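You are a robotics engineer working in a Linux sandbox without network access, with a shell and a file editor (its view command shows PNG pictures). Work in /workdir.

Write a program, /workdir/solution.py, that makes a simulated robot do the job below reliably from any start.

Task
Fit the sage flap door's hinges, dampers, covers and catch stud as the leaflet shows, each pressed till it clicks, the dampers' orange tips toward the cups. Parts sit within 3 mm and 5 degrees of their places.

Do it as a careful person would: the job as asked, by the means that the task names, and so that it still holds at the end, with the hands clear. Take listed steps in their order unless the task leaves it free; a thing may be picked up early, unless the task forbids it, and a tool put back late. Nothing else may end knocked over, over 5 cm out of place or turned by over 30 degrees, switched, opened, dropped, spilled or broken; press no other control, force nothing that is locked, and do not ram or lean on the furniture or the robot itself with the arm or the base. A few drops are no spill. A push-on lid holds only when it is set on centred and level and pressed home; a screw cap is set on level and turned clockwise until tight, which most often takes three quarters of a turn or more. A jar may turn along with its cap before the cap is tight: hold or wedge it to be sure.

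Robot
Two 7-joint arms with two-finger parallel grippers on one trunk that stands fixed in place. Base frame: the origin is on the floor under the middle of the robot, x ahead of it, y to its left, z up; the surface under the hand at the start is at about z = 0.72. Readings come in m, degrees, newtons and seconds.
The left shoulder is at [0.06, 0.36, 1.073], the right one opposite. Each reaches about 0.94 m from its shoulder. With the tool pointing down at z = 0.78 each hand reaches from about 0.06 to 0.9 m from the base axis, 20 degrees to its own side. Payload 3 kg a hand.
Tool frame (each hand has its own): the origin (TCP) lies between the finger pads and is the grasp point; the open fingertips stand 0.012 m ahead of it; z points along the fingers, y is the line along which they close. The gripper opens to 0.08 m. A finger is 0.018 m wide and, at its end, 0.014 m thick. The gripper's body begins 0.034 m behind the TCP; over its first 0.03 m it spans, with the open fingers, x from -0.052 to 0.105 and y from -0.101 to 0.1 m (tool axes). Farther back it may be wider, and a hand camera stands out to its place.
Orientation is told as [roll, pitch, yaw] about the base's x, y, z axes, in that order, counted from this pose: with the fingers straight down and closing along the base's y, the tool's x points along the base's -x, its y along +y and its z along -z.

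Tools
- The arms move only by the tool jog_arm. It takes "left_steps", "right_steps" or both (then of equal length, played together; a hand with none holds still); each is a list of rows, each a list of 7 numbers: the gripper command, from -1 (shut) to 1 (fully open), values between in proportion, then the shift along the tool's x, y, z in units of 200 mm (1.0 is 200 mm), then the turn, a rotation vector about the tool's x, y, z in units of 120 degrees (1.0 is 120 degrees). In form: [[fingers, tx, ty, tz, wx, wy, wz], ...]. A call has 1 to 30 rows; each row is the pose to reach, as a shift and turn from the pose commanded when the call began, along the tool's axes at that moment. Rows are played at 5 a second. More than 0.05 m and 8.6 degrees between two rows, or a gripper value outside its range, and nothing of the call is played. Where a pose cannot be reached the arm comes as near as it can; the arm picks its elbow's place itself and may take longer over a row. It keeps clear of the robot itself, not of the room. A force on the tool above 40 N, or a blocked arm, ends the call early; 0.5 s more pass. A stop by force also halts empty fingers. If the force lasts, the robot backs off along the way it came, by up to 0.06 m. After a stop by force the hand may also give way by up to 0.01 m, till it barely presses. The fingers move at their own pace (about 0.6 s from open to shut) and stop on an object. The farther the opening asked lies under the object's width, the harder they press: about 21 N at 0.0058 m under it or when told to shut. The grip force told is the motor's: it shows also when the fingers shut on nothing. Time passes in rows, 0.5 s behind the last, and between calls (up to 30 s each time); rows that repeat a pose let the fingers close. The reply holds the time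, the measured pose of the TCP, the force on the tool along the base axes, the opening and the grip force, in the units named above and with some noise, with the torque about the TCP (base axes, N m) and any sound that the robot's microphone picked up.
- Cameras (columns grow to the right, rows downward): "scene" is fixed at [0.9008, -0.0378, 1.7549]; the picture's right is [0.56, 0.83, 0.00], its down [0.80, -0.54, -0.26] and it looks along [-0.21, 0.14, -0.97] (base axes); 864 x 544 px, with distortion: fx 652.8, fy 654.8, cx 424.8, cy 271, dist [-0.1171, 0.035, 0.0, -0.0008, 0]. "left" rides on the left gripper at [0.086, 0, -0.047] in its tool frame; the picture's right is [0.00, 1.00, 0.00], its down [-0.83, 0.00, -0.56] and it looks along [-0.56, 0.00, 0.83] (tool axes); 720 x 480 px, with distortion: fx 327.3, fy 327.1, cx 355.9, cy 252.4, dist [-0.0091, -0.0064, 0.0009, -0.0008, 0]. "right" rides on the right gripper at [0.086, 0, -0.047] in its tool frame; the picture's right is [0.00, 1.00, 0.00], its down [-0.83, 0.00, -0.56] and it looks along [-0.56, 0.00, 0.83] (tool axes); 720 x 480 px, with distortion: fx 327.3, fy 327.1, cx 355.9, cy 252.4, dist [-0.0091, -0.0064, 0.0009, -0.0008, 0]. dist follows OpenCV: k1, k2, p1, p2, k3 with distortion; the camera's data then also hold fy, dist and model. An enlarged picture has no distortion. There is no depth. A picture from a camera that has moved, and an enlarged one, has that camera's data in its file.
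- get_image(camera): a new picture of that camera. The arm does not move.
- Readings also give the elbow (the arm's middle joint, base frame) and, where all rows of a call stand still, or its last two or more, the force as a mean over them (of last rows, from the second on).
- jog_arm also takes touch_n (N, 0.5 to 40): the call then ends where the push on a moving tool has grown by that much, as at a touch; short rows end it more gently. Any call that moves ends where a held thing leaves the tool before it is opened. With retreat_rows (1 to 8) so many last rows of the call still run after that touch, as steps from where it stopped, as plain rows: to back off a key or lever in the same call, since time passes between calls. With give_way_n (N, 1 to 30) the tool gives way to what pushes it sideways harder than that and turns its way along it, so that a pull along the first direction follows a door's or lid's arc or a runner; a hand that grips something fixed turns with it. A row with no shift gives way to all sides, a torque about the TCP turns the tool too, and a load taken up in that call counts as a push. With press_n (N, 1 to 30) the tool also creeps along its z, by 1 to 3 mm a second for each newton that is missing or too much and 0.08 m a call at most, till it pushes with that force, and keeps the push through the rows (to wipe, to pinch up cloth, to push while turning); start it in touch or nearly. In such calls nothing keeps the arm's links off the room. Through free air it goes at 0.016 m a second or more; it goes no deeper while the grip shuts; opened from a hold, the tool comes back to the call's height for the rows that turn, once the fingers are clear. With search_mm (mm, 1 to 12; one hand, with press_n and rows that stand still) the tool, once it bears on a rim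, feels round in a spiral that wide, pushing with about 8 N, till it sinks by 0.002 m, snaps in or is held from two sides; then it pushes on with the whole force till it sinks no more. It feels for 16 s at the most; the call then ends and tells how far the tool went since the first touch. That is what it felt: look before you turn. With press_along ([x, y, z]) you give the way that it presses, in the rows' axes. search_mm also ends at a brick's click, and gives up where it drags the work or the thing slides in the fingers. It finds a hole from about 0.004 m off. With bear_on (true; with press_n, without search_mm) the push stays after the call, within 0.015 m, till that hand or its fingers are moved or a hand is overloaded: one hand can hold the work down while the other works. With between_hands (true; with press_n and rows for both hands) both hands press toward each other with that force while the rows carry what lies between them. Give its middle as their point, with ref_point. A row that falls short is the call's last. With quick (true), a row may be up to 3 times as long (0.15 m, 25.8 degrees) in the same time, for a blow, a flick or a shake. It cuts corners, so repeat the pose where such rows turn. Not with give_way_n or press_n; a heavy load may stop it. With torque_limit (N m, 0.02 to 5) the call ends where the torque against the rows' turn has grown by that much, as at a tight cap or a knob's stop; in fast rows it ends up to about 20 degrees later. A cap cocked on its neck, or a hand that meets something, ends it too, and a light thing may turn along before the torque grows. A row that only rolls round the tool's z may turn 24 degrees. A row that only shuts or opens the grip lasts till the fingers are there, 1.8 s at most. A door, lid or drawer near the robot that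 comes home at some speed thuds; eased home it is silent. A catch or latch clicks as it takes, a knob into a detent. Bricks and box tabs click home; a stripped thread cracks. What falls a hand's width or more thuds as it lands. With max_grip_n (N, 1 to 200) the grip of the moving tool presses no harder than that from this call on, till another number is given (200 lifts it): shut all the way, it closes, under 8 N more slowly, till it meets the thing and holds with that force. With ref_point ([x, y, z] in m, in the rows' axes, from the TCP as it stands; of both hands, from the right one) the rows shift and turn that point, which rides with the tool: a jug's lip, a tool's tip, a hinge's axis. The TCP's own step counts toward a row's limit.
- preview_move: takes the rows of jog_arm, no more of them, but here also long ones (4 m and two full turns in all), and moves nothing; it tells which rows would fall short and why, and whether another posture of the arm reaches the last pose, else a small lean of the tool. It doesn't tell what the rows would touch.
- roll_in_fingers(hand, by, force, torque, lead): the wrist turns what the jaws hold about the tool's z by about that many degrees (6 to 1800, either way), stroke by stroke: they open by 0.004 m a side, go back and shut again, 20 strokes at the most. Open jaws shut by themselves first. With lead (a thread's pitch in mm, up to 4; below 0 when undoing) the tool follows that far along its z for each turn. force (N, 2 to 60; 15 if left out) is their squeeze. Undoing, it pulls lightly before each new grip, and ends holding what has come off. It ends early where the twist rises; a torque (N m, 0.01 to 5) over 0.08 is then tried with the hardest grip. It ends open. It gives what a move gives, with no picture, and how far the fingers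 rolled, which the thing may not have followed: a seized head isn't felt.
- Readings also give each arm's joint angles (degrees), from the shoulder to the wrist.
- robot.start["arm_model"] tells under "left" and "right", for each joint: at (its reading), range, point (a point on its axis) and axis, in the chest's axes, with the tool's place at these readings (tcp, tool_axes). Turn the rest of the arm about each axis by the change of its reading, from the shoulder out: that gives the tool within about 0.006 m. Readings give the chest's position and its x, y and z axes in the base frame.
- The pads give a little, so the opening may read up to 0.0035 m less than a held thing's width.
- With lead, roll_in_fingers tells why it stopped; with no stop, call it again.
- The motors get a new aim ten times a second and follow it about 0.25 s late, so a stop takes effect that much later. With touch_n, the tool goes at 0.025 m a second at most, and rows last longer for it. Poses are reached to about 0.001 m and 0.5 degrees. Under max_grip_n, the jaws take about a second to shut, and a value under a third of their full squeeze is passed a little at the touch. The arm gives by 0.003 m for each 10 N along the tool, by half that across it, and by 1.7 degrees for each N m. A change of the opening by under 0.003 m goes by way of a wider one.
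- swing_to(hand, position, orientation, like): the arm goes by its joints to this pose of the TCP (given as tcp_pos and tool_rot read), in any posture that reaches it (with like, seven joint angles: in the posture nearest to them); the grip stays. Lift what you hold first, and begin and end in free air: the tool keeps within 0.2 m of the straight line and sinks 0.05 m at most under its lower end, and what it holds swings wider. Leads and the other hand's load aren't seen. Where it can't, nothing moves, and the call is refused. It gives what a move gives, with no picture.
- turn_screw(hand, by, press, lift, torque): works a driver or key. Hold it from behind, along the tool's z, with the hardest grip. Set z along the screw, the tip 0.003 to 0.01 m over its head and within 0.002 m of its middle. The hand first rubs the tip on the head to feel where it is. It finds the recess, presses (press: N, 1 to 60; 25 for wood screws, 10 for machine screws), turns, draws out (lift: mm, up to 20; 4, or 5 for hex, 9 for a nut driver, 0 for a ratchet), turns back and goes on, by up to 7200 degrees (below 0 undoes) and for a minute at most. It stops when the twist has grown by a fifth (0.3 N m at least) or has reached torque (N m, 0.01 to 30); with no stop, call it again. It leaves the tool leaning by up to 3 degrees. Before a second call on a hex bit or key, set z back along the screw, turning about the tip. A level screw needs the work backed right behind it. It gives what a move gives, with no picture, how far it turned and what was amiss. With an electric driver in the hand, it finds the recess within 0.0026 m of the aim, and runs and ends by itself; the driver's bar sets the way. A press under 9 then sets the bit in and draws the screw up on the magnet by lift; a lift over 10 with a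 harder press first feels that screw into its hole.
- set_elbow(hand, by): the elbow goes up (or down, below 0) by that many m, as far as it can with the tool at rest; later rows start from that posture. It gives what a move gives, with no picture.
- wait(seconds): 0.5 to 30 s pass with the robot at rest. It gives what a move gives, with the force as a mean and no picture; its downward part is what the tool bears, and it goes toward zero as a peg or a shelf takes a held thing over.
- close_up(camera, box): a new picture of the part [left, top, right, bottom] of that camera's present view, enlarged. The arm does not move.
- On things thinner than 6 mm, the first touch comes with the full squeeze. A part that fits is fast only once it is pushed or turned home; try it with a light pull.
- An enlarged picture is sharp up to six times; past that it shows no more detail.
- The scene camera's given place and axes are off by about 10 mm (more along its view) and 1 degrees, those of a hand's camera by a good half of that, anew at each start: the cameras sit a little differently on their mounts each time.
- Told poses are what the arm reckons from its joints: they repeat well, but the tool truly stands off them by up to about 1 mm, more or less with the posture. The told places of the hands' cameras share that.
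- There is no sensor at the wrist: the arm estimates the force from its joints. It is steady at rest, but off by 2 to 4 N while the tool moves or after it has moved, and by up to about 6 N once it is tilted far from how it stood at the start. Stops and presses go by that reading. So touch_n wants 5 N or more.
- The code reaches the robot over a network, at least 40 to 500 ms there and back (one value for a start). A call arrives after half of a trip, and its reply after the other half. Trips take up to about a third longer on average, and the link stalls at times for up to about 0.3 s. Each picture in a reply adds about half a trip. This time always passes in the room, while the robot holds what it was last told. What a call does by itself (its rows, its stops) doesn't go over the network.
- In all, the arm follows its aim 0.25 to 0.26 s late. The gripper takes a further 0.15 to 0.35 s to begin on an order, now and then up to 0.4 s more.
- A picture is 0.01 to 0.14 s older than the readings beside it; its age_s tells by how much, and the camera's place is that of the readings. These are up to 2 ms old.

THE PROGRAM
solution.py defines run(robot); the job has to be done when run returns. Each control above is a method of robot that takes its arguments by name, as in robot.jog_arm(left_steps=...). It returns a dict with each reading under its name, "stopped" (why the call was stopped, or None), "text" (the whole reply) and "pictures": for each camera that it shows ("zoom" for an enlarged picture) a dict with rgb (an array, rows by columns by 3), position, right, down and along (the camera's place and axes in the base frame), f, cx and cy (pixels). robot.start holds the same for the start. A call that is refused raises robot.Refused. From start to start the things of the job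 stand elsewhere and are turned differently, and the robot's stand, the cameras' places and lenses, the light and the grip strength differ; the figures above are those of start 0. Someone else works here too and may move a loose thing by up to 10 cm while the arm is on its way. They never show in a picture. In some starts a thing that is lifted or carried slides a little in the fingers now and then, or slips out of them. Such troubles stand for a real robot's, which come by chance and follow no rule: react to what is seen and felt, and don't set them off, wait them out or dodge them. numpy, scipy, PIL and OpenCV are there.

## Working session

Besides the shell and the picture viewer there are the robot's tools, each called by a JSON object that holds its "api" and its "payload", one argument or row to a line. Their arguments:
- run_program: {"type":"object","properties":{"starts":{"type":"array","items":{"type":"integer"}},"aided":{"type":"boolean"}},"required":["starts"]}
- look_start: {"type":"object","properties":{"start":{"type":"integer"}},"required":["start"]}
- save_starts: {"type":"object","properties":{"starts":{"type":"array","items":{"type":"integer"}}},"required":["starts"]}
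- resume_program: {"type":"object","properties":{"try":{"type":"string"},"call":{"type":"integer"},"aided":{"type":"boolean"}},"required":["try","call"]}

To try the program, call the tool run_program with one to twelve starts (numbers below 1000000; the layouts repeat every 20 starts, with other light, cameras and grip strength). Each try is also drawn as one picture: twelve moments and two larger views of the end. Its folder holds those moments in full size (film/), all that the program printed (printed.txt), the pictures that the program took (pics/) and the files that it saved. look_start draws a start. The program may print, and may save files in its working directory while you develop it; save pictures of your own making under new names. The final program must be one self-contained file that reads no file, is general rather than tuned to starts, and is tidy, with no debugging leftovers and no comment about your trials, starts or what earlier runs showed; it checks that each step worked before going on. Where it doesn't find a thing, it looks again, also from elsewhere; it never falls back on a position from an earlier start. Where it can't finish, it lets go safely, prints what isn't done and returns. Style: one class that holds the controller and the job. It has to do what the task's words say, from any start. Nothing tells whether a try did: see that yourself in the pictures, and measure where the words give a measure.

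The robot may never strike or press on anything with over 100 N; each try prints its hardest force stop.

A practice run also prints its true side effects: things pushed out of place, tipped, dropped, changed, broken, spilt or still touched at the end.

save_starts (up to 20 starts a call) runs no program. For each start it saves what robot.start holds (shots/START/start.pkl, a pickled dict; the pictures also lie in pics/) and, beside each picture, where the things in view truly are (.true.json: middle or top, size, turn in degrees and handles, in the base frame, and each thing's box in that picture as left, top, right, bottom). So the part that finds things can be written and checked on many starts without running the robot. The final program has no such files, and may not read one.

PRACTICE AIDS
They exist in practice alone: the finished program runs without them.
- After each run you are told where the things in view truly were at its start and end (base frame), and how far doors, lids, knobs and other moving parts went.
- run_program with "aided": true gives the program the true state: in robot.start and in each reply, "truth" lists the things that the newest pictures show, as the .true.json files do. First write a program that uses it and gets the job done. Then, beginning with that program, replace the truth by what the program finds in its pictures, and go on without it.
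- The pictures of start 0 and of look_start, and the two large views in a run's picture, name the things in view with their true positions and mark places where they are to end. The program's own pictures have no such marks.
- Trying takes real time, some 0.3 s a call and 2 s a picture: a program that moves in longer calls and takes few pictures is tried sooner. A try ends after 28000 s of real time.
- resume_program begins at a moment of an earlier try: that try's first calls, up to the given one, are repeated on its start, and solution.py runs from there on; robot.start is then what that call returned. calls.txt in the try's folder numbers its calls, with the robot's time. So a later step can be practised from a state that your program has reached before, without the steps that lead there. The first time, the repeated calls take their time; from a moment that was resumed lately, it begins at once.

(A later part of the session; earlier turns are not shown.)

```bash
cd /workdir; ls; ls src w data | head -100; wc -l src/*.py; cat src/a_geom.py
```

```text
data
old
pics
runs
shots
solution.py
src
start0
w
data:
found0.pkl
found1.pkl
found10.pkl
found11.pkl
found12.pkl
found13.pkl
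found14.pkl
found15.pkl
found16.pkl
found17.pkl
found18.pkl
found19.pkl
found2.pkl
found3.pkl
found4.pkl
found5.pkl
found6.pkl
found7.pkl
found8.pkl
found9.pkl
plan0.pkl
plan1.pkl
plan10.pkl
plan11.pkl
plan12.pkl
plan13.pkl
plan14.pkl
plan15.pkl
plan16.pkl
plan17.pkl
plan18.pkl
plan19.pkl
plan2.pkl
plan3.pkl
plan4.pkl
plan5.pkl
plan6.pkl
plan7.pkl
plan8.pkl
plan9.pkl
scene0.pkl
scene1.pkl
scene10.pkl
scene11.pkl
scene12.pkl
scene13.pkl
scene14.pkl
scene15.pkl
scene16.pkl
scene17.pkl
scene18.pkl
scene19.pkl
scene2.pkl
scene3.pkl
scene4.pkl
scene5.pkl
scene6.pkl
scene7.pkl
scene8.pkl
scene9.pkl

src:
a_geom.py
b_kit.py
c_find.py
d_arm.py
e_plan.py

w:
a.png
b.png
c.png
cal0.py
cal0_left.npy
cal0_right.npy
core0.py
dev.py
geo1.py
lib0.py
m0.png
m1.png
m2.png
m3.png
m4.png
mont.py
reach.py
t1.py
t2.py
t3.py
t4.py
t5.py
t6.py
v1.py
v2.py
  493 src/a_geom.py
  117 src/b_kit.py
  184 src/c_find.py
  109 src/d_arm.py
  231 src/e_plan.py
 1134 total
"""Fits the hinges, dampers, covers and catch stud of the flap door.

Things are found by laying the edges of their shapes on the pictures: roughly with the scene
camera, then closely with the camera of the hand that works on them.
"""
import functools
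import itertools
from types import SimpleNamespace

import cv2
import numpy as np
from scipy.spatial.transform import Rotation

MM = 0.001
UP = np.array([0.0, 0.0, 1.0])


# ---------------------------------------------------------------- poses (4 x 4 matrices)

def pose(position=(0, 0, 0), roll=0.0, pitch=0.0, yaw=0.0):
    matrix = np.eye(4)
    matrix[:3, :3] = Rotation.from_euler("xyz", [roll, pitch, yaw], degrees=True).as_matrix()
    matrix[:3, 3] = position
    return matrix


def twist(vector):
    """The pose given by a shift (m) and a rotation vector (rad)."""
    matrix = np.eye(4)
    matrix[:3, :3] = cv2.Rodrigues(np.asarray(vector[3:], float))[0]
    matrix[:3, 3] = vector[:3]
    return matrix


def untwist(matrix):
    return np.r_[matrix[:3, 3], Rotation.from_matrix(matrix[:3, :3]).as_rotvec()]


def inverse(matrix):
    result = np.eye(4)
    result[:3, :3] = matrix[:3, :3].T
    result[:3, 3] = -matrix[:3, :3].T @ matrix[:3, 3]
    return result


def apply(matrix, points):
    return np.asarray(points, float) @ matrix[:3, :3].T + matrix[:3, 3]


def shifted(matrix, by):
    result = matrix.copy()
    result[:3, 3] += by
    return result


def turned(matrix, degrees):
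    """Turned about the upright line through its origin."""
    result = matrix.copy()
    result[:3, :3] = pose(yaw=degrees)[:3, :3] @ matrix[:3, :3]
    return result


def between(a, b, share):
    return a @ twist(share * untwist(inverse(a) @ b))


def yaw_of(matrix):
    return np.degrees(np.arctan2(matrix[1, 0] - matrix[0, 1], matrix[0, 0] + matrix[1, 1]))


def tilt_of(matrix):
    return np.degrees(np.arccos(np.clip(matrix[2, 2], -1, 1)))


def gap(a, b):
    """Distance (m) and angle (degrees) between two poses."""
    change = inverse(a) @ b
    return (np.linalg.norm(change[:3, 3]),
            np.degrees(np.arccos(np.clip((np.trace(change) - 2) / 2, -1, 1))))


def near(a, b, distance, degrees):
    return bool(np.all(np.less(gap(a, b), (distance, degrees))))


def unit(vectors):
    vectors = np.asarray(vectors, float)
    return vectors / np.maximum(np.linalg.norm(vectors, axis=-1, keepdims=True), 1e-12)


def disc(radius, step, first=(1, 0, 0), second=(0, 1, 0)):
    """Shifts that fill a disc."""
    line = np.arange(-round(radius / step), round(radius / step) + 1) * step
    a, b = (v.ravel() for v in np.meshgrid(line, line))
    shifts = np.outer(a, first) + np.outer(b, second)
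    return shifts[np.hypot(a, b) <= radius + step / 2]


# ---------------------------------------------------------------- shapes

def new_shape(spacing=1.5):
    """Convex pieces, given in mm, with sample points along the edges that a camera can see."""
    return SimpleNamespace(
        spacing=spacing,
        samples=np.zeros((0, 15)),  # point, tangent, two face normals, fillet, crease, piece
        solids=[],                  # normals and offsets of the faces of each piece
        corners=[])                 # vertices of each piece


def add_edge(shape, start, end, first, second, fillet=0.0, crease=True, piece=None):
    count = max(1, round(np.linalg.norm(end - start) / shape.spacing))
    points = start + np.outer((np.arange(count) + 0.5) / count, end - start)
    rest = np.r_[unit(end - start), unit(first), unit(second), fillet * MM, crease,
                 len(shape.solids) if piece is None else piece]
    shape.samples = np.vstack([shape.samples, np.c_[points * MM, np.tile(rest, (count, 1))]])


def add_solid(shape, corners, normals):
    shape.corners.append(corners * MM)
    shape.solids.append((normals, (corners @ normals.T).max(0) * MM))


def add_prism(shape, section, span, axis=2, fillet=0.0, creases=True, edges=True):
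    """A convex section, in the two other axes, drawn out along an axis."""
    along = np.eye(3)[axis]
    ring = np.insert(np.array(section, float), axis, 0, axis=1)
    faces = unit(np.cross(np.roll(ring, -1, 0) - ring, along))
    faces *= np.sign(faces[0] @ (ring[0] - ring.mean(0)))
    before = np.roll(faces, 1, 0)
    core = ring - fillet * (faces + before) / (1 + (faces * before).sum(1, keepdims=True))
    low, high = core + along * (min(span) + fillet), core + along * (max(span) - fillet)
    for k in range(len(ring) if edges else 0):
        add_edge(shape, low[k], high[k], before[k], faces[k], fillet, creases)
        add_edge(shape, low[k - 1], low[k], before[k], -along, fillet, creases)
        add_edge(shape, high[k - 1], high[k], before[k], along, fillet, creases)
    add_solid(shape, np.vstack([ring + along * end for end in span]),
              np.vstack([faces, along, -along]))


def add_box(shape, x, y, z, **options):
    add_prism(shape, [(x[0], y[0]), (x[1], y[0]), (x[1], y[1]), (x[0], y[1])], z, **options)


def add_lathe(shape, origin, profile, axis=2, sides=24):
    """A turned piece; profile holds (height, radius) pairs from the bottom to the top."""
    w, u, v = np.roll(np.eye(3), -axis, axis=0)

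    def radial(k):
        return u * np.cos(2 * np.pi * k / sides) + v * np.sin(2 * np.pi * k / sides)

    def point(level, k):
        return np.asarray(origin) + w * profile[level][0] + radial(k) * profile[level][1]

    def normal(band, k):
        if band < 0 or band == len(profile) - 1:
            return -w if band < 0 else w
        rise, widening = np.subtract(profile[band + 1], profile[band])
        return unit(radial(k) * rise - w * widening)

    places = list(itertools.product(range(len(profile)), range(sides)))
    for level, k in places:
        add_edge(shape, point(level, k), point(level, k + 1),
                 normal(level - 1, k + 0.5), normal(level, k + 0.5), crease=False)
        if level + 1 < len(profile):
            add_edge(shape, point(level, k), point(level + 1, k),
                     normal(level, k - 0.5), normal(level, k + 0.5), crease=False)
    add_solid(shape, np.array([point(*place) for place in places]),
              np.array([w, -w] + [radial(k * sides / 12) for k in range(12)]))


def add_hole(shape, centre, radius, sides=24):
    """The rim of a hole in a level face."""
    angles = 2 * np.pi * np.arange(sides + 1) / sides
    rim = np.c_[np.cos(angles), np.sin(angles), 0 * angles] * radius
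    for a, b in zip(rim, rim[1:]):
        add_edge(shape, centre + a, centre + b, UP, -a - b, piece=-1)


def merged(things):
    """One shape made of these (shape, pose) pairs."""
    whole = new_shape()
    for shape, at in things:
        samples = shape.samples.copy()
        samples[:, :12] = (samples[:, :12].reshape(-1, 4, 3) @ at[:3, :3].T).reshape(-1, 12)
        samples[:, :3] += at[:3, 3]
        samples[samples[:, 14] >= 0, 14] += len(whole.solids)
        whole.samples = np.vstack([whole.samples, samples])
        for piece, (normals, _) in zip(shape.corners, shape.solids):
            add_solid(whole, apply(at, piece) / MM, normals @ at[:3, :3].T)
    return whole


def corners(shape, at):
    return apply(at, np.vstack(shape.corners))


def hides(shape, points, eye, owners=-1):
    """Which points lie behind one of the pieces, seen from eye; all in the shape's frame."""
    rays = unit(eye - points)
    hidden = np.zeros(len(points), bool)
    for piece, (normals, offsets) in enumerate(shape.solids):
        room = offsets - 0.15 * MM - points @ normals.T
        rate = rays @ normals.T
        rate[np.abs(rate) < 1e-9] = 1e-9
        enter = np.where(rate < 0, room / rate, 0).max(1)
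        leave = np.where(rate > 0, room / rate, np.inf).min(1)
        hidden |= (np.maximum(enter, 0) < leave) & (owners != piece)
    return hidden


def outline(shape, eye):
    """Points and tangents of the edge samples that show toward eye, in the shape's frame."""
    point, tangent, first, second = np.split(shape.samples[:, :12], 4, axis=1)
    fillet, crease, piece = shape.samples[:, 12:].T
    ray = unit(eye - point)
    a, b = (first * ray).sum(1), (second * ray).sum(1)
    rim = a * b <= 0
    bulge = np.where(rim[:, None], first * np.abs(b)[:, None] + second * np.abs(a)[:, None],
                     first + second)
    point = point + unit(bulge) * fillet[:, None]
    shown = np.flatnonzero(rim | ((a > 0) & (crease > 0)))
    shown = shown[~hides(shape, point[shown], eye, piece[shown])]
    return point[shown], tangent[shown]


def resting(shape, roll, pitch, height):
    """The shape's pose where it lies, turned like this, on a level plane at that height."""
    at = pose(roll=roll, pitch=pitch)
    points = corners(shape, at)
    return shifted(at, np.r_[-(points.min(0) + points.max(0))[:2] / 2, height - points[:, 2].min()])


# ---------------------------------------------------------------- pictures

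def new_view(rgb, f, centre, camera, cover=()):
    """An undistorted picture; cover holds (shape, pose) of what may stand in the way."""
    return SimpleNamespace(rgb=rgb, f=f, centre=np.array(centre, float), pose=camera,
                           size=np.array(rgb.shape[1::-1]), cover=list(cover), slopes={}, maps={})


def camera_of(picture):
    axes = np.array([picture["right"], picture["down"], picture["along"]]).T
    camera = pose(picture["position"])
    camera[:3, :3] = Rotation.from_matrix(axes).as_matrix()
    return camera


def project(view, points):
    local = apply(inverse(view.pose), points)
    return view.centre + view.f * local[..., :2] / np.maximum(local[..., 2:], 1e-3)


def scale(view, point):
    """Pixels to the metre at that point."""
    return view.f / max(apply(inverse(view.pose), point)[2], 1e-3)


def inside(view, pixels, margin=3):
    return ((pixels > margin) & (pixels < view.size - 1 - margin)).all(-1)


def ground(view, pixels, height):
    """Where the rays through these pixels meet a level plane."""
    flat = (np.asarray(pixels, float) - view.centre) / view.f
    rays = np.concatenate([flat, np.ones_like(flat[..., :1])], -1) @ view.pose[:3, :3].T
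    return view.pose[:3, 3] + rays * (height - view.pose[2, 3]) / rays[..., 2:]


def crop(view, points, margin):
    """The part of a view that shows these points, with a margin (m) round them."""
    pixels, rim = project(view, points), margin * scale(view, points.mean(0))
    low = np.clip(pixels.min(0) - rim, 0, view.size - 8).astype(int)
    high = np.clip(pixels.max(0) + rim, low + 8, view.size).astype(int)
    return new_view(view.rgb[low[1]:high[1], low[0]:high[0]], view.f, view.centre - low,
                    view.pose, view.cover)


def plan_view(views, middle, radius, grain):
    """Views taken from one point, joined and turned to look straight down; grain is the size of
    a pixel on the bench. What none of them shows is black."""
    eye, size = views[0].pose[:3, 3], round(2 * radius / grain)
    plan = new_view(np.zeros((size, size, 3), np.uint8), (eye[2] - middle[2]) / grain,
                    size / 2 - (middle - eye)[:2] * [1, -1] / grain, pose(eye, roll=180),
                    views[0].cover)

    def rays(view):
        lens = np.array([[view.f, 0, view.centre[0]], [0, view.f, view.centre[1]], [0, 0, 1]])
        return view.pose[:3, :3] @ np.linalg.inv(lens)

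    for view in views:
        cv2.warpPerspective(np.maximum(view.rgb, 1), np.linalg.solve(rays(view), rays(plan)),
                            (size, size), plan.rgb, cv2.INTER_LINEAR | cv2.WARP_INVERSE_MAP,
                            cv2.BORDER_TRANSPARENT)
    return plan


def piece_hull(view, piece, at):
    return cv2.convexHull(np.int32(np.round(project(view, apply(at, piece)))))


def silhouette(view, things, margin=0.0):
    """The pixels that show these (shape, pose) pairs or lie within margin (m) of them."""
    mask = np.zeros(view.rgb.shape[:2], np.uint8)
    for shape, at in things:
        rim = round(2 * margin * scale(view, at[:3, 3]))
        for piece in shape.corners:
            hull = piece_hull(view, piece, at)
            cv2.fillConvexPoly(mask, hull, 1)
            if rim:
                cv2.polylines(mask, [hull], True, 1, rim)
    return mask > 0


def slopes_of(view, blur):
    """Slopes of brightness and of two colour differences, and the light level around."""
    blur = max(1.0, 2 ** (round(2 * np.log2(blur)) / 2))
    if blur not in view.slopes:
        red, green, blue = cv2.split(view.rgb.astype(np.float32))
        grey = (red + green + blue) / 3
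        planes = cv2.merge([grey, 1.3 * (red - blue), 2.0 * (green - (red + blue) / 2)])
        planes = cv2.GaussianBlur(planes, (0, 0), blur) * (2.5 * blur / 8)
        level = cv2.blur(grey, (2 * round(2 * blur) + 3,) * 2) + 14
        view.slopes[blur] = cv2.Sobel(planes, -1, 1, 0), cv2.Sobel(planes, -1, 0, 1), level
    return view.slopes[blur]


def crispness(gx, gy, nx, ny):
    """The slope across a normal, less that along it."""
    across, along = (np.sqrt(np.einsum("...k,...k->...", g, g))
                     for g in (gx * nx + gy * ny, gy * nx - gx * ny))
    return np.maximum(across - along, 0)


def edge_maps(view, blur):
    """For each of twelve normals, a thinned map of how much each place looks like such an edge."""
    thin = max(1, int(blur))
    if thin not in view.maps:
        gx, gy, level = (plane[::thin, ::thin] for plane in slopes_of(view, blur))
        values = [crispness(gx, gy, np.float32(np.cos(angle)), np.float32(np.sin(angle)))
                  for angle in np.arange(12) * np.pi / 12]
        view.maps[thin] = np.array([np.pad(v / (v + 0.25 * level), (0, 1)) for v in values])
    return view.maps[thin], thin


def edges(view, shape, at):
    """The shape's visible edge samples: points (own frame), pixels and normals."""
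    eye = view.pose[:3, 3]
    points, tangents = outline(shape, apply(inverse(at), eye))
    world = apply(at, points)
    pixels = project(view, world)
    run = project(view, apply(at, points + 1e-4 * tangents)) - pixels
    keep = inside(view, pixels) & (np.linalg.norm(run, axis=1) > 0.3e-4 * scale(view, at[:3, 3]))
    for other, where in view.cover:
        back = inverse(where)
        keep &= ~hides(other, apply(back, world), apply(back, eye))
    return points[keep], pixels[keep], unit(run[keep, ::-1] * [-1, 1])


def match(view, shape, at, reach):
    """Pairs each visible edge sample with the likeliest picture edge within reach (m). Gives the
    samples, the planes through the camera and those edges, and how clear the edges are."""
    points, pixels, normals = edges(view, shape, at)
    if not len(points):
        return points, np.zeros((0, 3)), np.zeros(0)
    span = max(reach * scale(view, apply(at, points.mean(0))), 2.5)
    tries = np.linspace(-span, span, 25)
    where = np.float32(pixels[:, None] + tries[:, None] * normals[:, None])
    gx, gy, level = (cv2.remap(plane, where, None, cv2.INTER_LINEAR)
                     for plane in slopes_of(view, span / 6))
    value = crispness(gx, gy, *np.float32(normals.T[..., None, None]))
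    value = value / np.maximum(level.mean(1, keepdims=True), 14)
    before, here, after = value[:, :-2], value[:, 1:-1], value[:, 2:]
    worth = (here > before) * (here >= after) * here / (here + 0.15)
    best = (worth * np.exp(-1.5 * (tries[1:-1] / span) ** 2)).argmax(1)
    before, here, after, worth = (v[np.arange(len(best)), best]
                                  for v in (before, here, after, worth))
    fine = np.clip(0.5 * (after - before) / np.maximum(2 * here - before - after, 1e-6), -1, 1)
    found = pixels + (tries[best + 1] + fine * (tries[1] - tries[0]))[:, None] * normals
    return points, np.c_[normals, -(normals * (found - view.centre)).sum(1) / view.f], worth


def misfit(relative, points, planes):
    """How far (m) the samples lie off their planes, and the slopes of that by the shape's pose."""
    own = planes @ relative[:3, :3]
    return (planes * apply(relative, points)).sum(1), np.c_[own, np.cross(points, own)]


def weights(off, worth, reach):
    return worth ** 2 / (1 + (off / (0.35 * reach)) ** 2) / reach ** 2


def firmness(shift, turn, frame=np.eye(4)):
    """The weight of a belief that a pose is off by no more than these mm and degrees along and
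    about the axes of frame."""
    axes = np.kron(np.eye(2), frame[:3, :3])
    return axes @ np.diag(np.r_[np.multiply(shift, MM), np.radians(turn)] ** -2.0) @ axes.T


def agreement(view, shape, at, within=0.5 * MM, closed=False):
    """How well the shape's edges lie on edges of the picture, from 0 to 1. With closed, the mark
    falls where one whole side has no edge under it."""
    points, planes, worth = match(view, shape, at, 2.5 * within)
    off = misfit(inverse(view.pose) @ at, points, planes)[0]
    support = worth * np.exp(-0.5 * (off / within) ** 2)
    mark = support.sum() / max(len(support), 25)
    if closed and len(support):
        pixels = project(view, apply(at, points))
        facing = planes[:, :2] * np.sign((planes[:, :2] * (pixels - pixels.mean(0))).sum(1))[:, None]
        angles = np.arange(8) * np.pi / 4
        flanks = (facing @ [np.cos(angles), np.sin(angles)]).T > 0.85
        mark *= min([1] + [worth[flank].mean() / 0.3 for flank in flanks if flank.sum() > 7])
    return mark


def fit(view, shape, start, firm, reaches):
    """Moves the shape till its edges lie on the picture's edges; reaches are in mm."""
    at, axes = start, np.kron(np.eye(2), start[:3, :3])
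    firm = axes.T @ firm @ axes
    for reach in np.repeat(reaches, 2) * MM:
        points, planes, worth = match(view, shape, at, reach)
        for _ in range(3):
            off, slopes = misfit(inverse(view.pose) @ at, points, planes)
            weight = weights(off, worth, reach)
            at = at @ twist(-np.linalg.solve(
                firm + slopes.T @ (slopes * weight[:, None]),
                firm @ untwist(inverse(start) @ at) + slopes.T @ (weight * off)))
    return at


def calibrated(views, seen, door, shape):
    """Makes views from a hand camera agree, given the shape's pose as each one shows it. Gives the
    correction of the camera's place and the shape's true pose."""
    told, start, correction = [view.pose for view in views], door, np.eye(4)
    firm = np.zeros((12, 12))
    firm[:6, :6], firm[6:, 6:] = firmness((50, 50, 0.3), (0.3, 0.3, 5)), firmness([10] * 3, [1] * 3)
    for reach in np.array([3, 2, 2, 1.4, 1.4, 1]) * MM:
        matches = [match(view, shape, at, reach) for view, at in zip(views, seen)]
        for step in range(6):
            normal = firm.copy()
            pull = firm @ np.r_[untwist(inverse(start) @ door), untwist(correction)]
            for camera, (points, planes, worth) in zip(told, matches):
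                relative = inverse(camera @ correction) @ door
                off, slopes = misfit(relative, points, planes)
                slopes = np.c_[slopes, -planes, np.cross(planes, apply(relative, points))]
                weight = weights(off * (step > 1), worth, reach)
                normal += slopes.T @ (slopes * weight[:, None])
                pull += slopes.T @ (weight * off)
            change = -np.linalg.solve(normal, pull)
            door, correction = door @ twist(change[:6]), correction @ twist(change[6:])
        seen = [door] * len(views)
        for view, camera in zip(views, told):
            view.pose = camera @ correction
    return correction, door


def scan(view, shape, starts, shifts, step):
    """Scores and poses of the best places for each start among shifts that lie step (m) apart."""
    ranked = []
    for at in starts:
        _, pixels, normals = edges(view, shape, at)
        if len(pixels) < 15:
            continue
        some = np.linspace(0, len(pixels) - 1, min(len(pixels), 150)).astype(int)
        maps, thin = edge_maps(view, 0.55 * step * scale(view, at[:3, 3]))
        moved = project(view, at[:3, 3] + shifts) - project(view, at[:3, 3])
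        column, row = (np.clip(np.int32(np.rint(np.float32(pixels[some, k, None] / thin)
                                                + np.float32(moved[:, k] / thin))),
                               -1, maps.shape[2 - k] - 1) for k in (0, 1))
        normal = np.rint(np.arctan2(*normals[some].T[::-1]) * 12 / np.pi).astype(int) % 12
        score = maps[normal[:, None], row, column].mean(0)
        for _ in range(2):
            best = score.argmax()
            ranked.append((score[best], shifted(at, shifts[best])))
            score[np.linalg.norm(shifts - shifts[best], axis=1) < 2.5 * step] = 0
    return ranked


def leading(ranked, count, step):
    """The best poses of a scan that aren't much the same."""
    chosen = []
    for _, at in sorted(ranked, key=lambda entry: -entry[0]):
        if not any(near(at, other, 2 * step, 16) for other in chosen):
            chosen.append(at)
            if len(chosen) == count:
                break
    return chosen


def best_fit(view, shape, starts, firm, reaches=(3, 2, 1.4, 1, 0.7)):
    """The best of the fits from several starts: its agreement and its pose."""
    fits = [fit(view, shape, start, firm, reaches) for start in starts]
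    return max(((agreement(view, shape, at, 0.7 * reaches[-1] * MM), at) for at in fits),
               key=lambda entry: entry[0], default=(0.0, None))
```

```bash
cd /workdir; cat src/b_kit.py src/c_find.py
```

```text
# ---------------------------------------------------------------- the kit and the bench
# The door's origin is the middle of its top face, with the cup holes toward +y. A hinge's origin
# is the middle of its cup, level with the door's face, with its arm along +y. A clip's origin is
# the middle of the face that rests on the hinge's arm; the stud's is the middle under its head.

BENCH_Z, MAT_Z, RACK_Z, DOOR_Z = 0.72, 0.722, 0.738, 0.7408
CUPS = [np.array([side * 115.0, 68.5, 0]) for side in (-1, 1)]
STUD_HOLE = np.array([0, -62.0, 0])
RACK_CUPS = [np.array([0, y, 0.0]) for y in (-75, 55)]
ARM_TOP = 23.3


def add_hinge_holes(shape, cup):
    add_hole(shape, cup, 17.5)
    for side in (-1, 1):
        add_hole(shape, cup + [side * 22.75, -9.5, 0], 4.15, sides=16)


def add_board(shape, width, depth, thickness):
    """A board of which only the top face's rim counts as an edge."""
    rim = np.array([(-1, -1, 0), (1, -1, 0), (1, 1, 0), (-1, 1, 0)]) * [width / 2, depth / 2, 0]
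    for k in range(4):
        add_edge(shape, rim[k - 1], rim[k], UP, np.cross(rim[k] - rim[k - 1], UP), crease=False)
    add_prism(shape, rim[:, :2], (-thickness, 0), edges=False)


def door_shape():
    shape = new_shape(4.0)
    add_board(shape, 360, 180, 19)
    shape.spacing = 1.5
    for cup in CUPS:
        add_hinge_holes(shape, cup)
    add_hole(shape, STUD_HOLE, 4.15, sides=16)
    return shape


def rack_shape():
    shape = new_shape(4.0)
    add_board(shape, 80, 287, 18)
    for cup in RACK_CUPS:
        add_hinge_holes(shape, cup)
        add_box(shape, (-21, 21), (cup[1] + 65, cup[1] + 75), (0, 10.3), creases=False)
    add_hole(shape, np.array([0, -124.0, 0]), 4.15, sides=16)
    return shape


def leaflet_shape():
    """The slanted stand; its origin is the middle of its low edge, on the bench."""
    shape = new_shape(6.0)
    add_prism(shape, [(0, 0), (306, 0), (265, 147), (0, 3)], (-210, 210), axis=0, edges=False)
    sheet = np.array([(-210, 0, 3), (210, 0, 3), (210, 265, 147), (-210, 265, 147)], float)
    for k in range(4):
        add_edge(shape, sheet[k - 1], sheet[k], UP, UP, piece=0)
    return shape


def hinge_shape():
    shape = new_shape()
    add_box(shape, (-8.9, 8.9), (5, 78.2), (10.3, ARM_TOP), fillet=0.8)
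    for y in (7.4, 38.3, 75.1):
        rib = [(y - 1.1, ARM_TOP), (y + 1.1, ARM_TOP), (y + 0.45, 26.7), (y - 0.45, 26.7)]
        add_prism(shape, rib, (-9, 9), axis=0, creases=False)
    for side in (-1, 1):
        add_box(shape, (side * 15, side * 30.8), (-17.4, -1), (0, 1.4), fillet=0.3)
        add_lathe(shape, (side * 22.75, -9.5, 0), [(-10, 2.5), (-8, 3.8), (0, 3.8)], sides=12)
    add_lathe(shape, (0, 0, 0), [(-11.5, 15.8), (-9.5, 17.3), (1.3, 17.3)])
    add_box(shape, (-7, 7), (0, 12), (8, 20.5), edges=False)
    add_hole(shape, np.array([0, 0, 1.3]), 15.4)
    return shape


def clip_shape(length, height, legs, fillet):
    shape, ends = new_shape(1.0), (-length / 2, length / 2)
    add_box(shape, (-12.15, 12.15), ends, (0, height), fillet=fillet, creases=False)
    leg = [(9.3, 0), (12.15, 0), (12.15, -legs), (10.8, -legs), (9.3, 2.3 - legs)]
    for side in (-1, 1):
        add_prism(shape, [(side * x, z) for x, z in leg], ends, axis=1, creases=False)
    return shape


def damper_shape():
    shape = clip_shape(27, 14.3, 8.7, 2.1)
    for profile in ([(-21.5, 2.8), (-13.5, 2.8)], [(-25.6, 3), (-24.6, 4), (-22.5, 4), (-21.5, 3)]):
        add_lathe(shape, (0, 0, 9.2), profile, axis=1, sides=12)
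    return shape


def stud_shape():
    shape = new_shape(1.0)
    add_lathe(shape, (0, 0, 0), [(0, 8), (1, 9), (10, 9), (11, 8)])
    add_lathe(shape, (0, 0, 0), [(-9, 2.2), (-6, 3.8), (0, 3.8)], sides=16)
    return shape


DOOR, RACK, LEAFLET = door_shape(), rack_shape(), leaflet_shape()
SHAPES = {"hinge": hinge_shape(), "damper": damper_shape(),
          "cover": clip_shape(33, 4, 10.85, 1.4), "stud": stud_shape()}

# Roll and pitch of each way in which a part can lie, the right way up first.
RESTS = {"hinge": [(-19, 0), (-4, 0), (180, 0), (0, 130), (0, -130)],
         "damper": [(0, 0), (180, 0), (0, 90), (0, -90), (-90, 0), (51, 0)],
         "cover": [(0, 0), (180, 0), (0, 90), (90, 0)],
         "stud": [(0, 0), (180, 0), (90, 0)]}

# The colour of each piece of a part, where it tells anything.
PAINT = {"hinge": ["grey"] + [None] * 9, "damper": ["slate", "slate", "slate", None, "orange"],
         "cover": ["black"] * 3, "stud": ["brass", "pale"]}

# The seats on the door in the leaflet's order, and the turns that leave a part the same.
SITES = [SimpleNamespace(name=f"{kind} {number}", kind=kind, seat=pose((cup + on_hinge) * MM))
         for kind, on_hinge in (("hinge", 0), ("damper", [0, 22.85, ARM_TOP]),
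                                ("cover", [0, 56.7, ARM_TOP]))
         for number, cup in enumerate(CUPS, 1)]
SITES.append(SimpleNamespace(name="stud", kind="stud", seat=pose(STUD_HOLE * MM)))
SAME = {"hinge": [0], "damper": [0], "cover": [0, 180], "stud": range(0, 360, 30)}


# ---------------------------------------------------------------- finding things

def tints(rgb, blur=1.0):
    """Logarithms of red over green, of blue over green, and of green."""
    red, green, blue = cv2.split(np.log(cv2.GaussianBlur(rgb.astype(np.float32), (0, 0), blur) + 4))
    return red - green, blue - green, green


def smoothed(mask, size, *steps):
    """The mask after these morphological steps with a round brush that many pixels wide."""
    brush = cv2.getStructuringElement(cv2.MORPH_ELLIPSE, (2 * int(size / 2) + 1,) * 2)
    mask = mask.astype(np.uint8)
    for step in steps:
        mask = cv2.morphologyEx(mask, step, brush)
    return mask > 0


def patches(view, mask, height):
    """The outlines of the mask's patches on a level plane, the largest first."""
    found = cv2.findContours(mask.astype(np.uint8), cv2.RETR_EXTERNAL, cv2.CHAIN_APPROX_SIMPLE)[0]
    return [np.float32(ground(view, contour[:, 0], height)[:, :2])
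            for contour in sorted(found, key=cv2.contourArea, reverse=True)]


def rectangle(rim):
    """Middle, length, width and the long side's direction of the least rectangle round a rim."""
    middle, (length, width), yaw = cv2.minAreaRect(rim / MM)
    if length < width:
        length, width, yaw = width, length, yaw + 90
    return np.array(middle) * MM, length * MM, width * MM, yaw


def hull_mask(view, rim, height):
    mask = np.zeros(view.rgb.shape[:2], np.uint8)
    pixels = project(view, np.c_[rim, np.full(len(rim), height)])
    return cv2.fillConvexPoly(mask, cv2.convexHull(np.int32(pixels)), 1) > 0


def colours(view):
    """Masks of the colours in a view of the bench, judged against the wood's own colour."""
    red, blue, light = tints(view.rgb)
    shown = view.rgb[..., 0] > 0
    green = (red + blue < -0.27) & (red < 0.03) & (blue - red > -0.3)
    woody = shown & (red - blue > 0.25) & ~green
    red, blue, light = (plane - np.median(plane[woody]) if woody.any() else plane
                        for plane in (red, blue, light))
    grey, brass = shown & ~green & (blue - red > 0.28), shown & ~green & (blue < -0.27)
    return SimpleNamespace(
        shown=shown, green=green, grey=grey, brass=brass, orange=red > 0.17,
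        wood=shown & ~green & ~brass & (blue - red < 0.15), white=grey & (light > 0.05),
        pale=shown & (blue > 0.08) & (light > -0.7), slate=grey & (light > -1.4) & (light < 0.2),
        black=grey & (light < -0.7), mm=MM * scale(view, ground(view, view.size / 2, BENCH_Z)))


def find_door(view):
    """The door's pose, from its green face and its holes, or None."""
    hue = colours(view)
    face = smoothed(hue.green, 8 * hue.mm, cv2.MORPH_OPEN, cv2.MORPH_CLOSE)
    for rim in patches(view, face, DOOR_Z)[:3]:
        middle, length, width, yaw = rectangle(rim)
        if 0.32 < length < 0.41 and 0.15 < width < 0.23:
            starts = [pose([*middle, DOOR_Z], yaw=yaw + turn) for turn in (0, 180)]
            mark, at = best_fit(crop(view, corners(DOOR, starts[0]), 0.03), DOOR, starts,
                                firmness((20, 20, 30), (1, 1, 3)), (12, 8, 5, 3.5, 2.5, 1.8))
            if mark > 0.4:
                return at
    return None


def find_bench(view, hue, door):
    """The convex rim of the wooden top that the door lies on."""
    top = smoothed(hue.wood | silhouette(view, [(DOOR, door)], 0.03), 4 * hue.mm, cv2.MORPH_CLOSE)
    top = smoothed(top, 20 * hue.mm, cv2.MORPH_OPEN)
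    _, labels = cv2.connectedComponents(top.astype(np.uint8))
    column, row = project(view, door[:3, 3]).astype(int)
    rim = patches(view, labels == labels[row, column], BENCH_Z)[0]
    return cv2.approxPolyDP(cv2.convexHull(rim), 0.004, True)[:, 0]


def sides(rim):
    """Middle, length and direction of each side of a polygon."""
    return [((a + b) / 2, np.linalg.norm(b - a), np.degrees(np.arctan2(*(b - a)[::-1])))
            for a, b in zip(rim, np.roll(rim, -1, 0))]


def find_leaflet(view, hue):
    """The pose of the leaflet's stand, or None."""
    paper = smoothed(hue.white, 4 * hue.mm, cv2.MORPH_OPEN)
    starts = [pose([*middle, BENCH_Z], yaw=yaw)
              for rim in patches(view, smoothed(paper, 12 * hue.mm, cv2.MORPH_CLOSE), BENCH_Z)[:5]
              for middle, length, yaw in sides(cv2.approxPolyDP(cv2.convexHull(rim), 0.02, True)[:, 0])
              if abs(length - 0.42) < 0.05]
    mark, at = best_fit(view, LEAFLET, starts, firmness((15, 15, 2), (0.5, 0.5, 3)), (16, 10, 6, 4))
    return at if mark > 0.4 else None


def sampled(view, mask, points):
    pixels = np.clip(project(view, points), 0, view.size - 1).astype(int)
    return mask[pixels[..., 1], pixels[..., 0]]


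def find_rack(view, hue, door, bench):
    """The pose of the hinges' rack, which stands square to the bench near the door, or None."""
    ranked, shifts = [], disc(0.42, 0.004)
    for yaw in {round(yaw + turn) % 360 for _, length, yaw in sides(bench) if length > 0.3
                for turn in range(0, 360, 90)}:
        at = pose([*door[:2, 3], RACK_Z], yaw=yaw)
        wooden = sampled(view, hue.wood, corners(RACK, at)[4:8] + shifts[:, None]).sum(1) >= 3
        ranked += scan(view, RACK, [at], shifts[wooden], 0.004) if wooden.any() else []
    mark, at = best_fit(view, RACK, leading(ranked, 4, 0.004), firmness((5, 5, 1), (0.2, 0.2, 1.5)),
                        (6, 4, 2.5))
    return at if mark > 0.28 else None


def board_under(boards, points):
    """The height of what lies under each point: one of these (shape, pose) boards or the bench."""
    heights = np.full(len(points), (BENCH_Z + MAT_Z) / 2)
    for shape, at in boards:
        within = np.abs(apply(inverse(at), points)[:, :2]) < shape.corners[0].max(0)[:2]
        heights[within.all(1)] = at[2, 3]
    return heights


def colour_match(view, hue, kind, at):
    """How well the pieces of a part at that pose have their colours, from 0 to 1."""
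    shape, paints = SHAPES[kind], PAINT[kind]
    part = crop(view, corners(shape, at), MM)
    left, top = np.rint(view.centre - part.centre).astype(int)
    window = np.s_[top:top + part.size[1], left:left + part.size[0]]
    pieces = np.full(part.rgb.shape[:2], -1, np.int16)
    distances = [np.linalg.norm(apply(at, piece.mean(0)) - view.pose[:3, 3]) for piece in shape.corners]
    for piece in np.argsort(distances)[::-1]:
        cv2.fillConvexPoly(pieces, piece_hull(part, shape.corners[piece], at), int(piece))
    pieces[silhouette(part, view.cover)] = -1
    match = 1.0 if (pieces >= 0).any() else 0.0
    for paint in set(paints) - {None}:
        mask = np.isin(pieces, [piece for piece, own in enumerate(paints) if own == paint])
        if mask.sum() > 12 * (MM * scale(view, at[:3, 3])) ** 2:
            share = getattr(hue, paint)[window][mask].mean()
            if paint == "brass":
                share *= max(0, 1 - 4 * (hue.grey & hue.pale)[window][mask].mean())
            match *= min(1, share / (0.6 if paint == paints[0] else 0.25))
    return match


def find_kind(view, hue, free, boards, kind, rests):
    """Marks and poses of what looks like this kind of part in the free pixels."""
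    shape, step = SHAPES[kind], (3 if kind == "hinge" else 2) * MM
    colour = np.float32(getattr(hue, PAINT[kind][0]) & free)
    dense = cv2.blur(colour, (round(13 * hue.mm),) * 2) > (0.25 if kind == "stud" else 0.55)
    stride = max(1, round(step / MM * hue.mm))
    pixels = stride * np.argwhere(dense[::stride, ::stride])[:, ::-1]
    starts = []
    if kind == "hinge":
        starts = [at @ pose(cup * MM) for board, at in boards if board is RACK for cup in RACK_CUPS]
        boards = [(board, at) for board, at in boards if board is not RACK]
    heights = board_under(boards, ground(view, pixels, DOOR_Z + 0.01))
    for rest in rests:
        lying = resting(shape, *rest, 0)
        places = ground(view, pixels, heights[:, None] + apply(lying, shape.corners[0].mean(0))[2])
        places[:, 2] = heights
        cells, cell_of = np.unique(places // [0.09, 0.09, 0.005], axis=0, return_inverse=True)
        yaws = range(0, 1 if kind == "stud" and rest[0] != 90 else 360, 8 if kind == "hinge" else 12)
        ranked = []
        for here in (places[cell_of == cell] for cell in range(len(cells))):
            ranked += scan(view, shape, [pose(here.mean(0), yaw=yaw) @ lying for yaw in yaws],
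                           here - here.mean(0), step)
        starts += leading(ranked, 20 if rest == RESTS[kind][0] else 8, step)
    marked = []
    for start in starts:
        part = crop(view, corners(shape, start), 0.012)
        at = fit(part, shape, start, firmness((3, 3, 1.5), (3, 3, 6)), (3, 2, 1.4, 1))
        marked.append((agreement(part, shape, at, 0.7 * MM, closed=True)
                       * colour_match(view, hue, kind, at), at))
    return marked


def find_clutter(view, hue, free):
    """The rims of the light or green things, other than specks, in the free pixels."""
    things = smoothed((hue.white | hue.green) & free, 3 * hue.mm, cv2.MORPH_OPEN)
    rims = patches(view, smoothed(things, 8 * hue.mm, cv2.MORPH_CLOSE), BENCH_Z)
    return [cv2.convexHull(rim)[:, 0] for rim in rims if rectangle(rim)[1] > 0.03]
```

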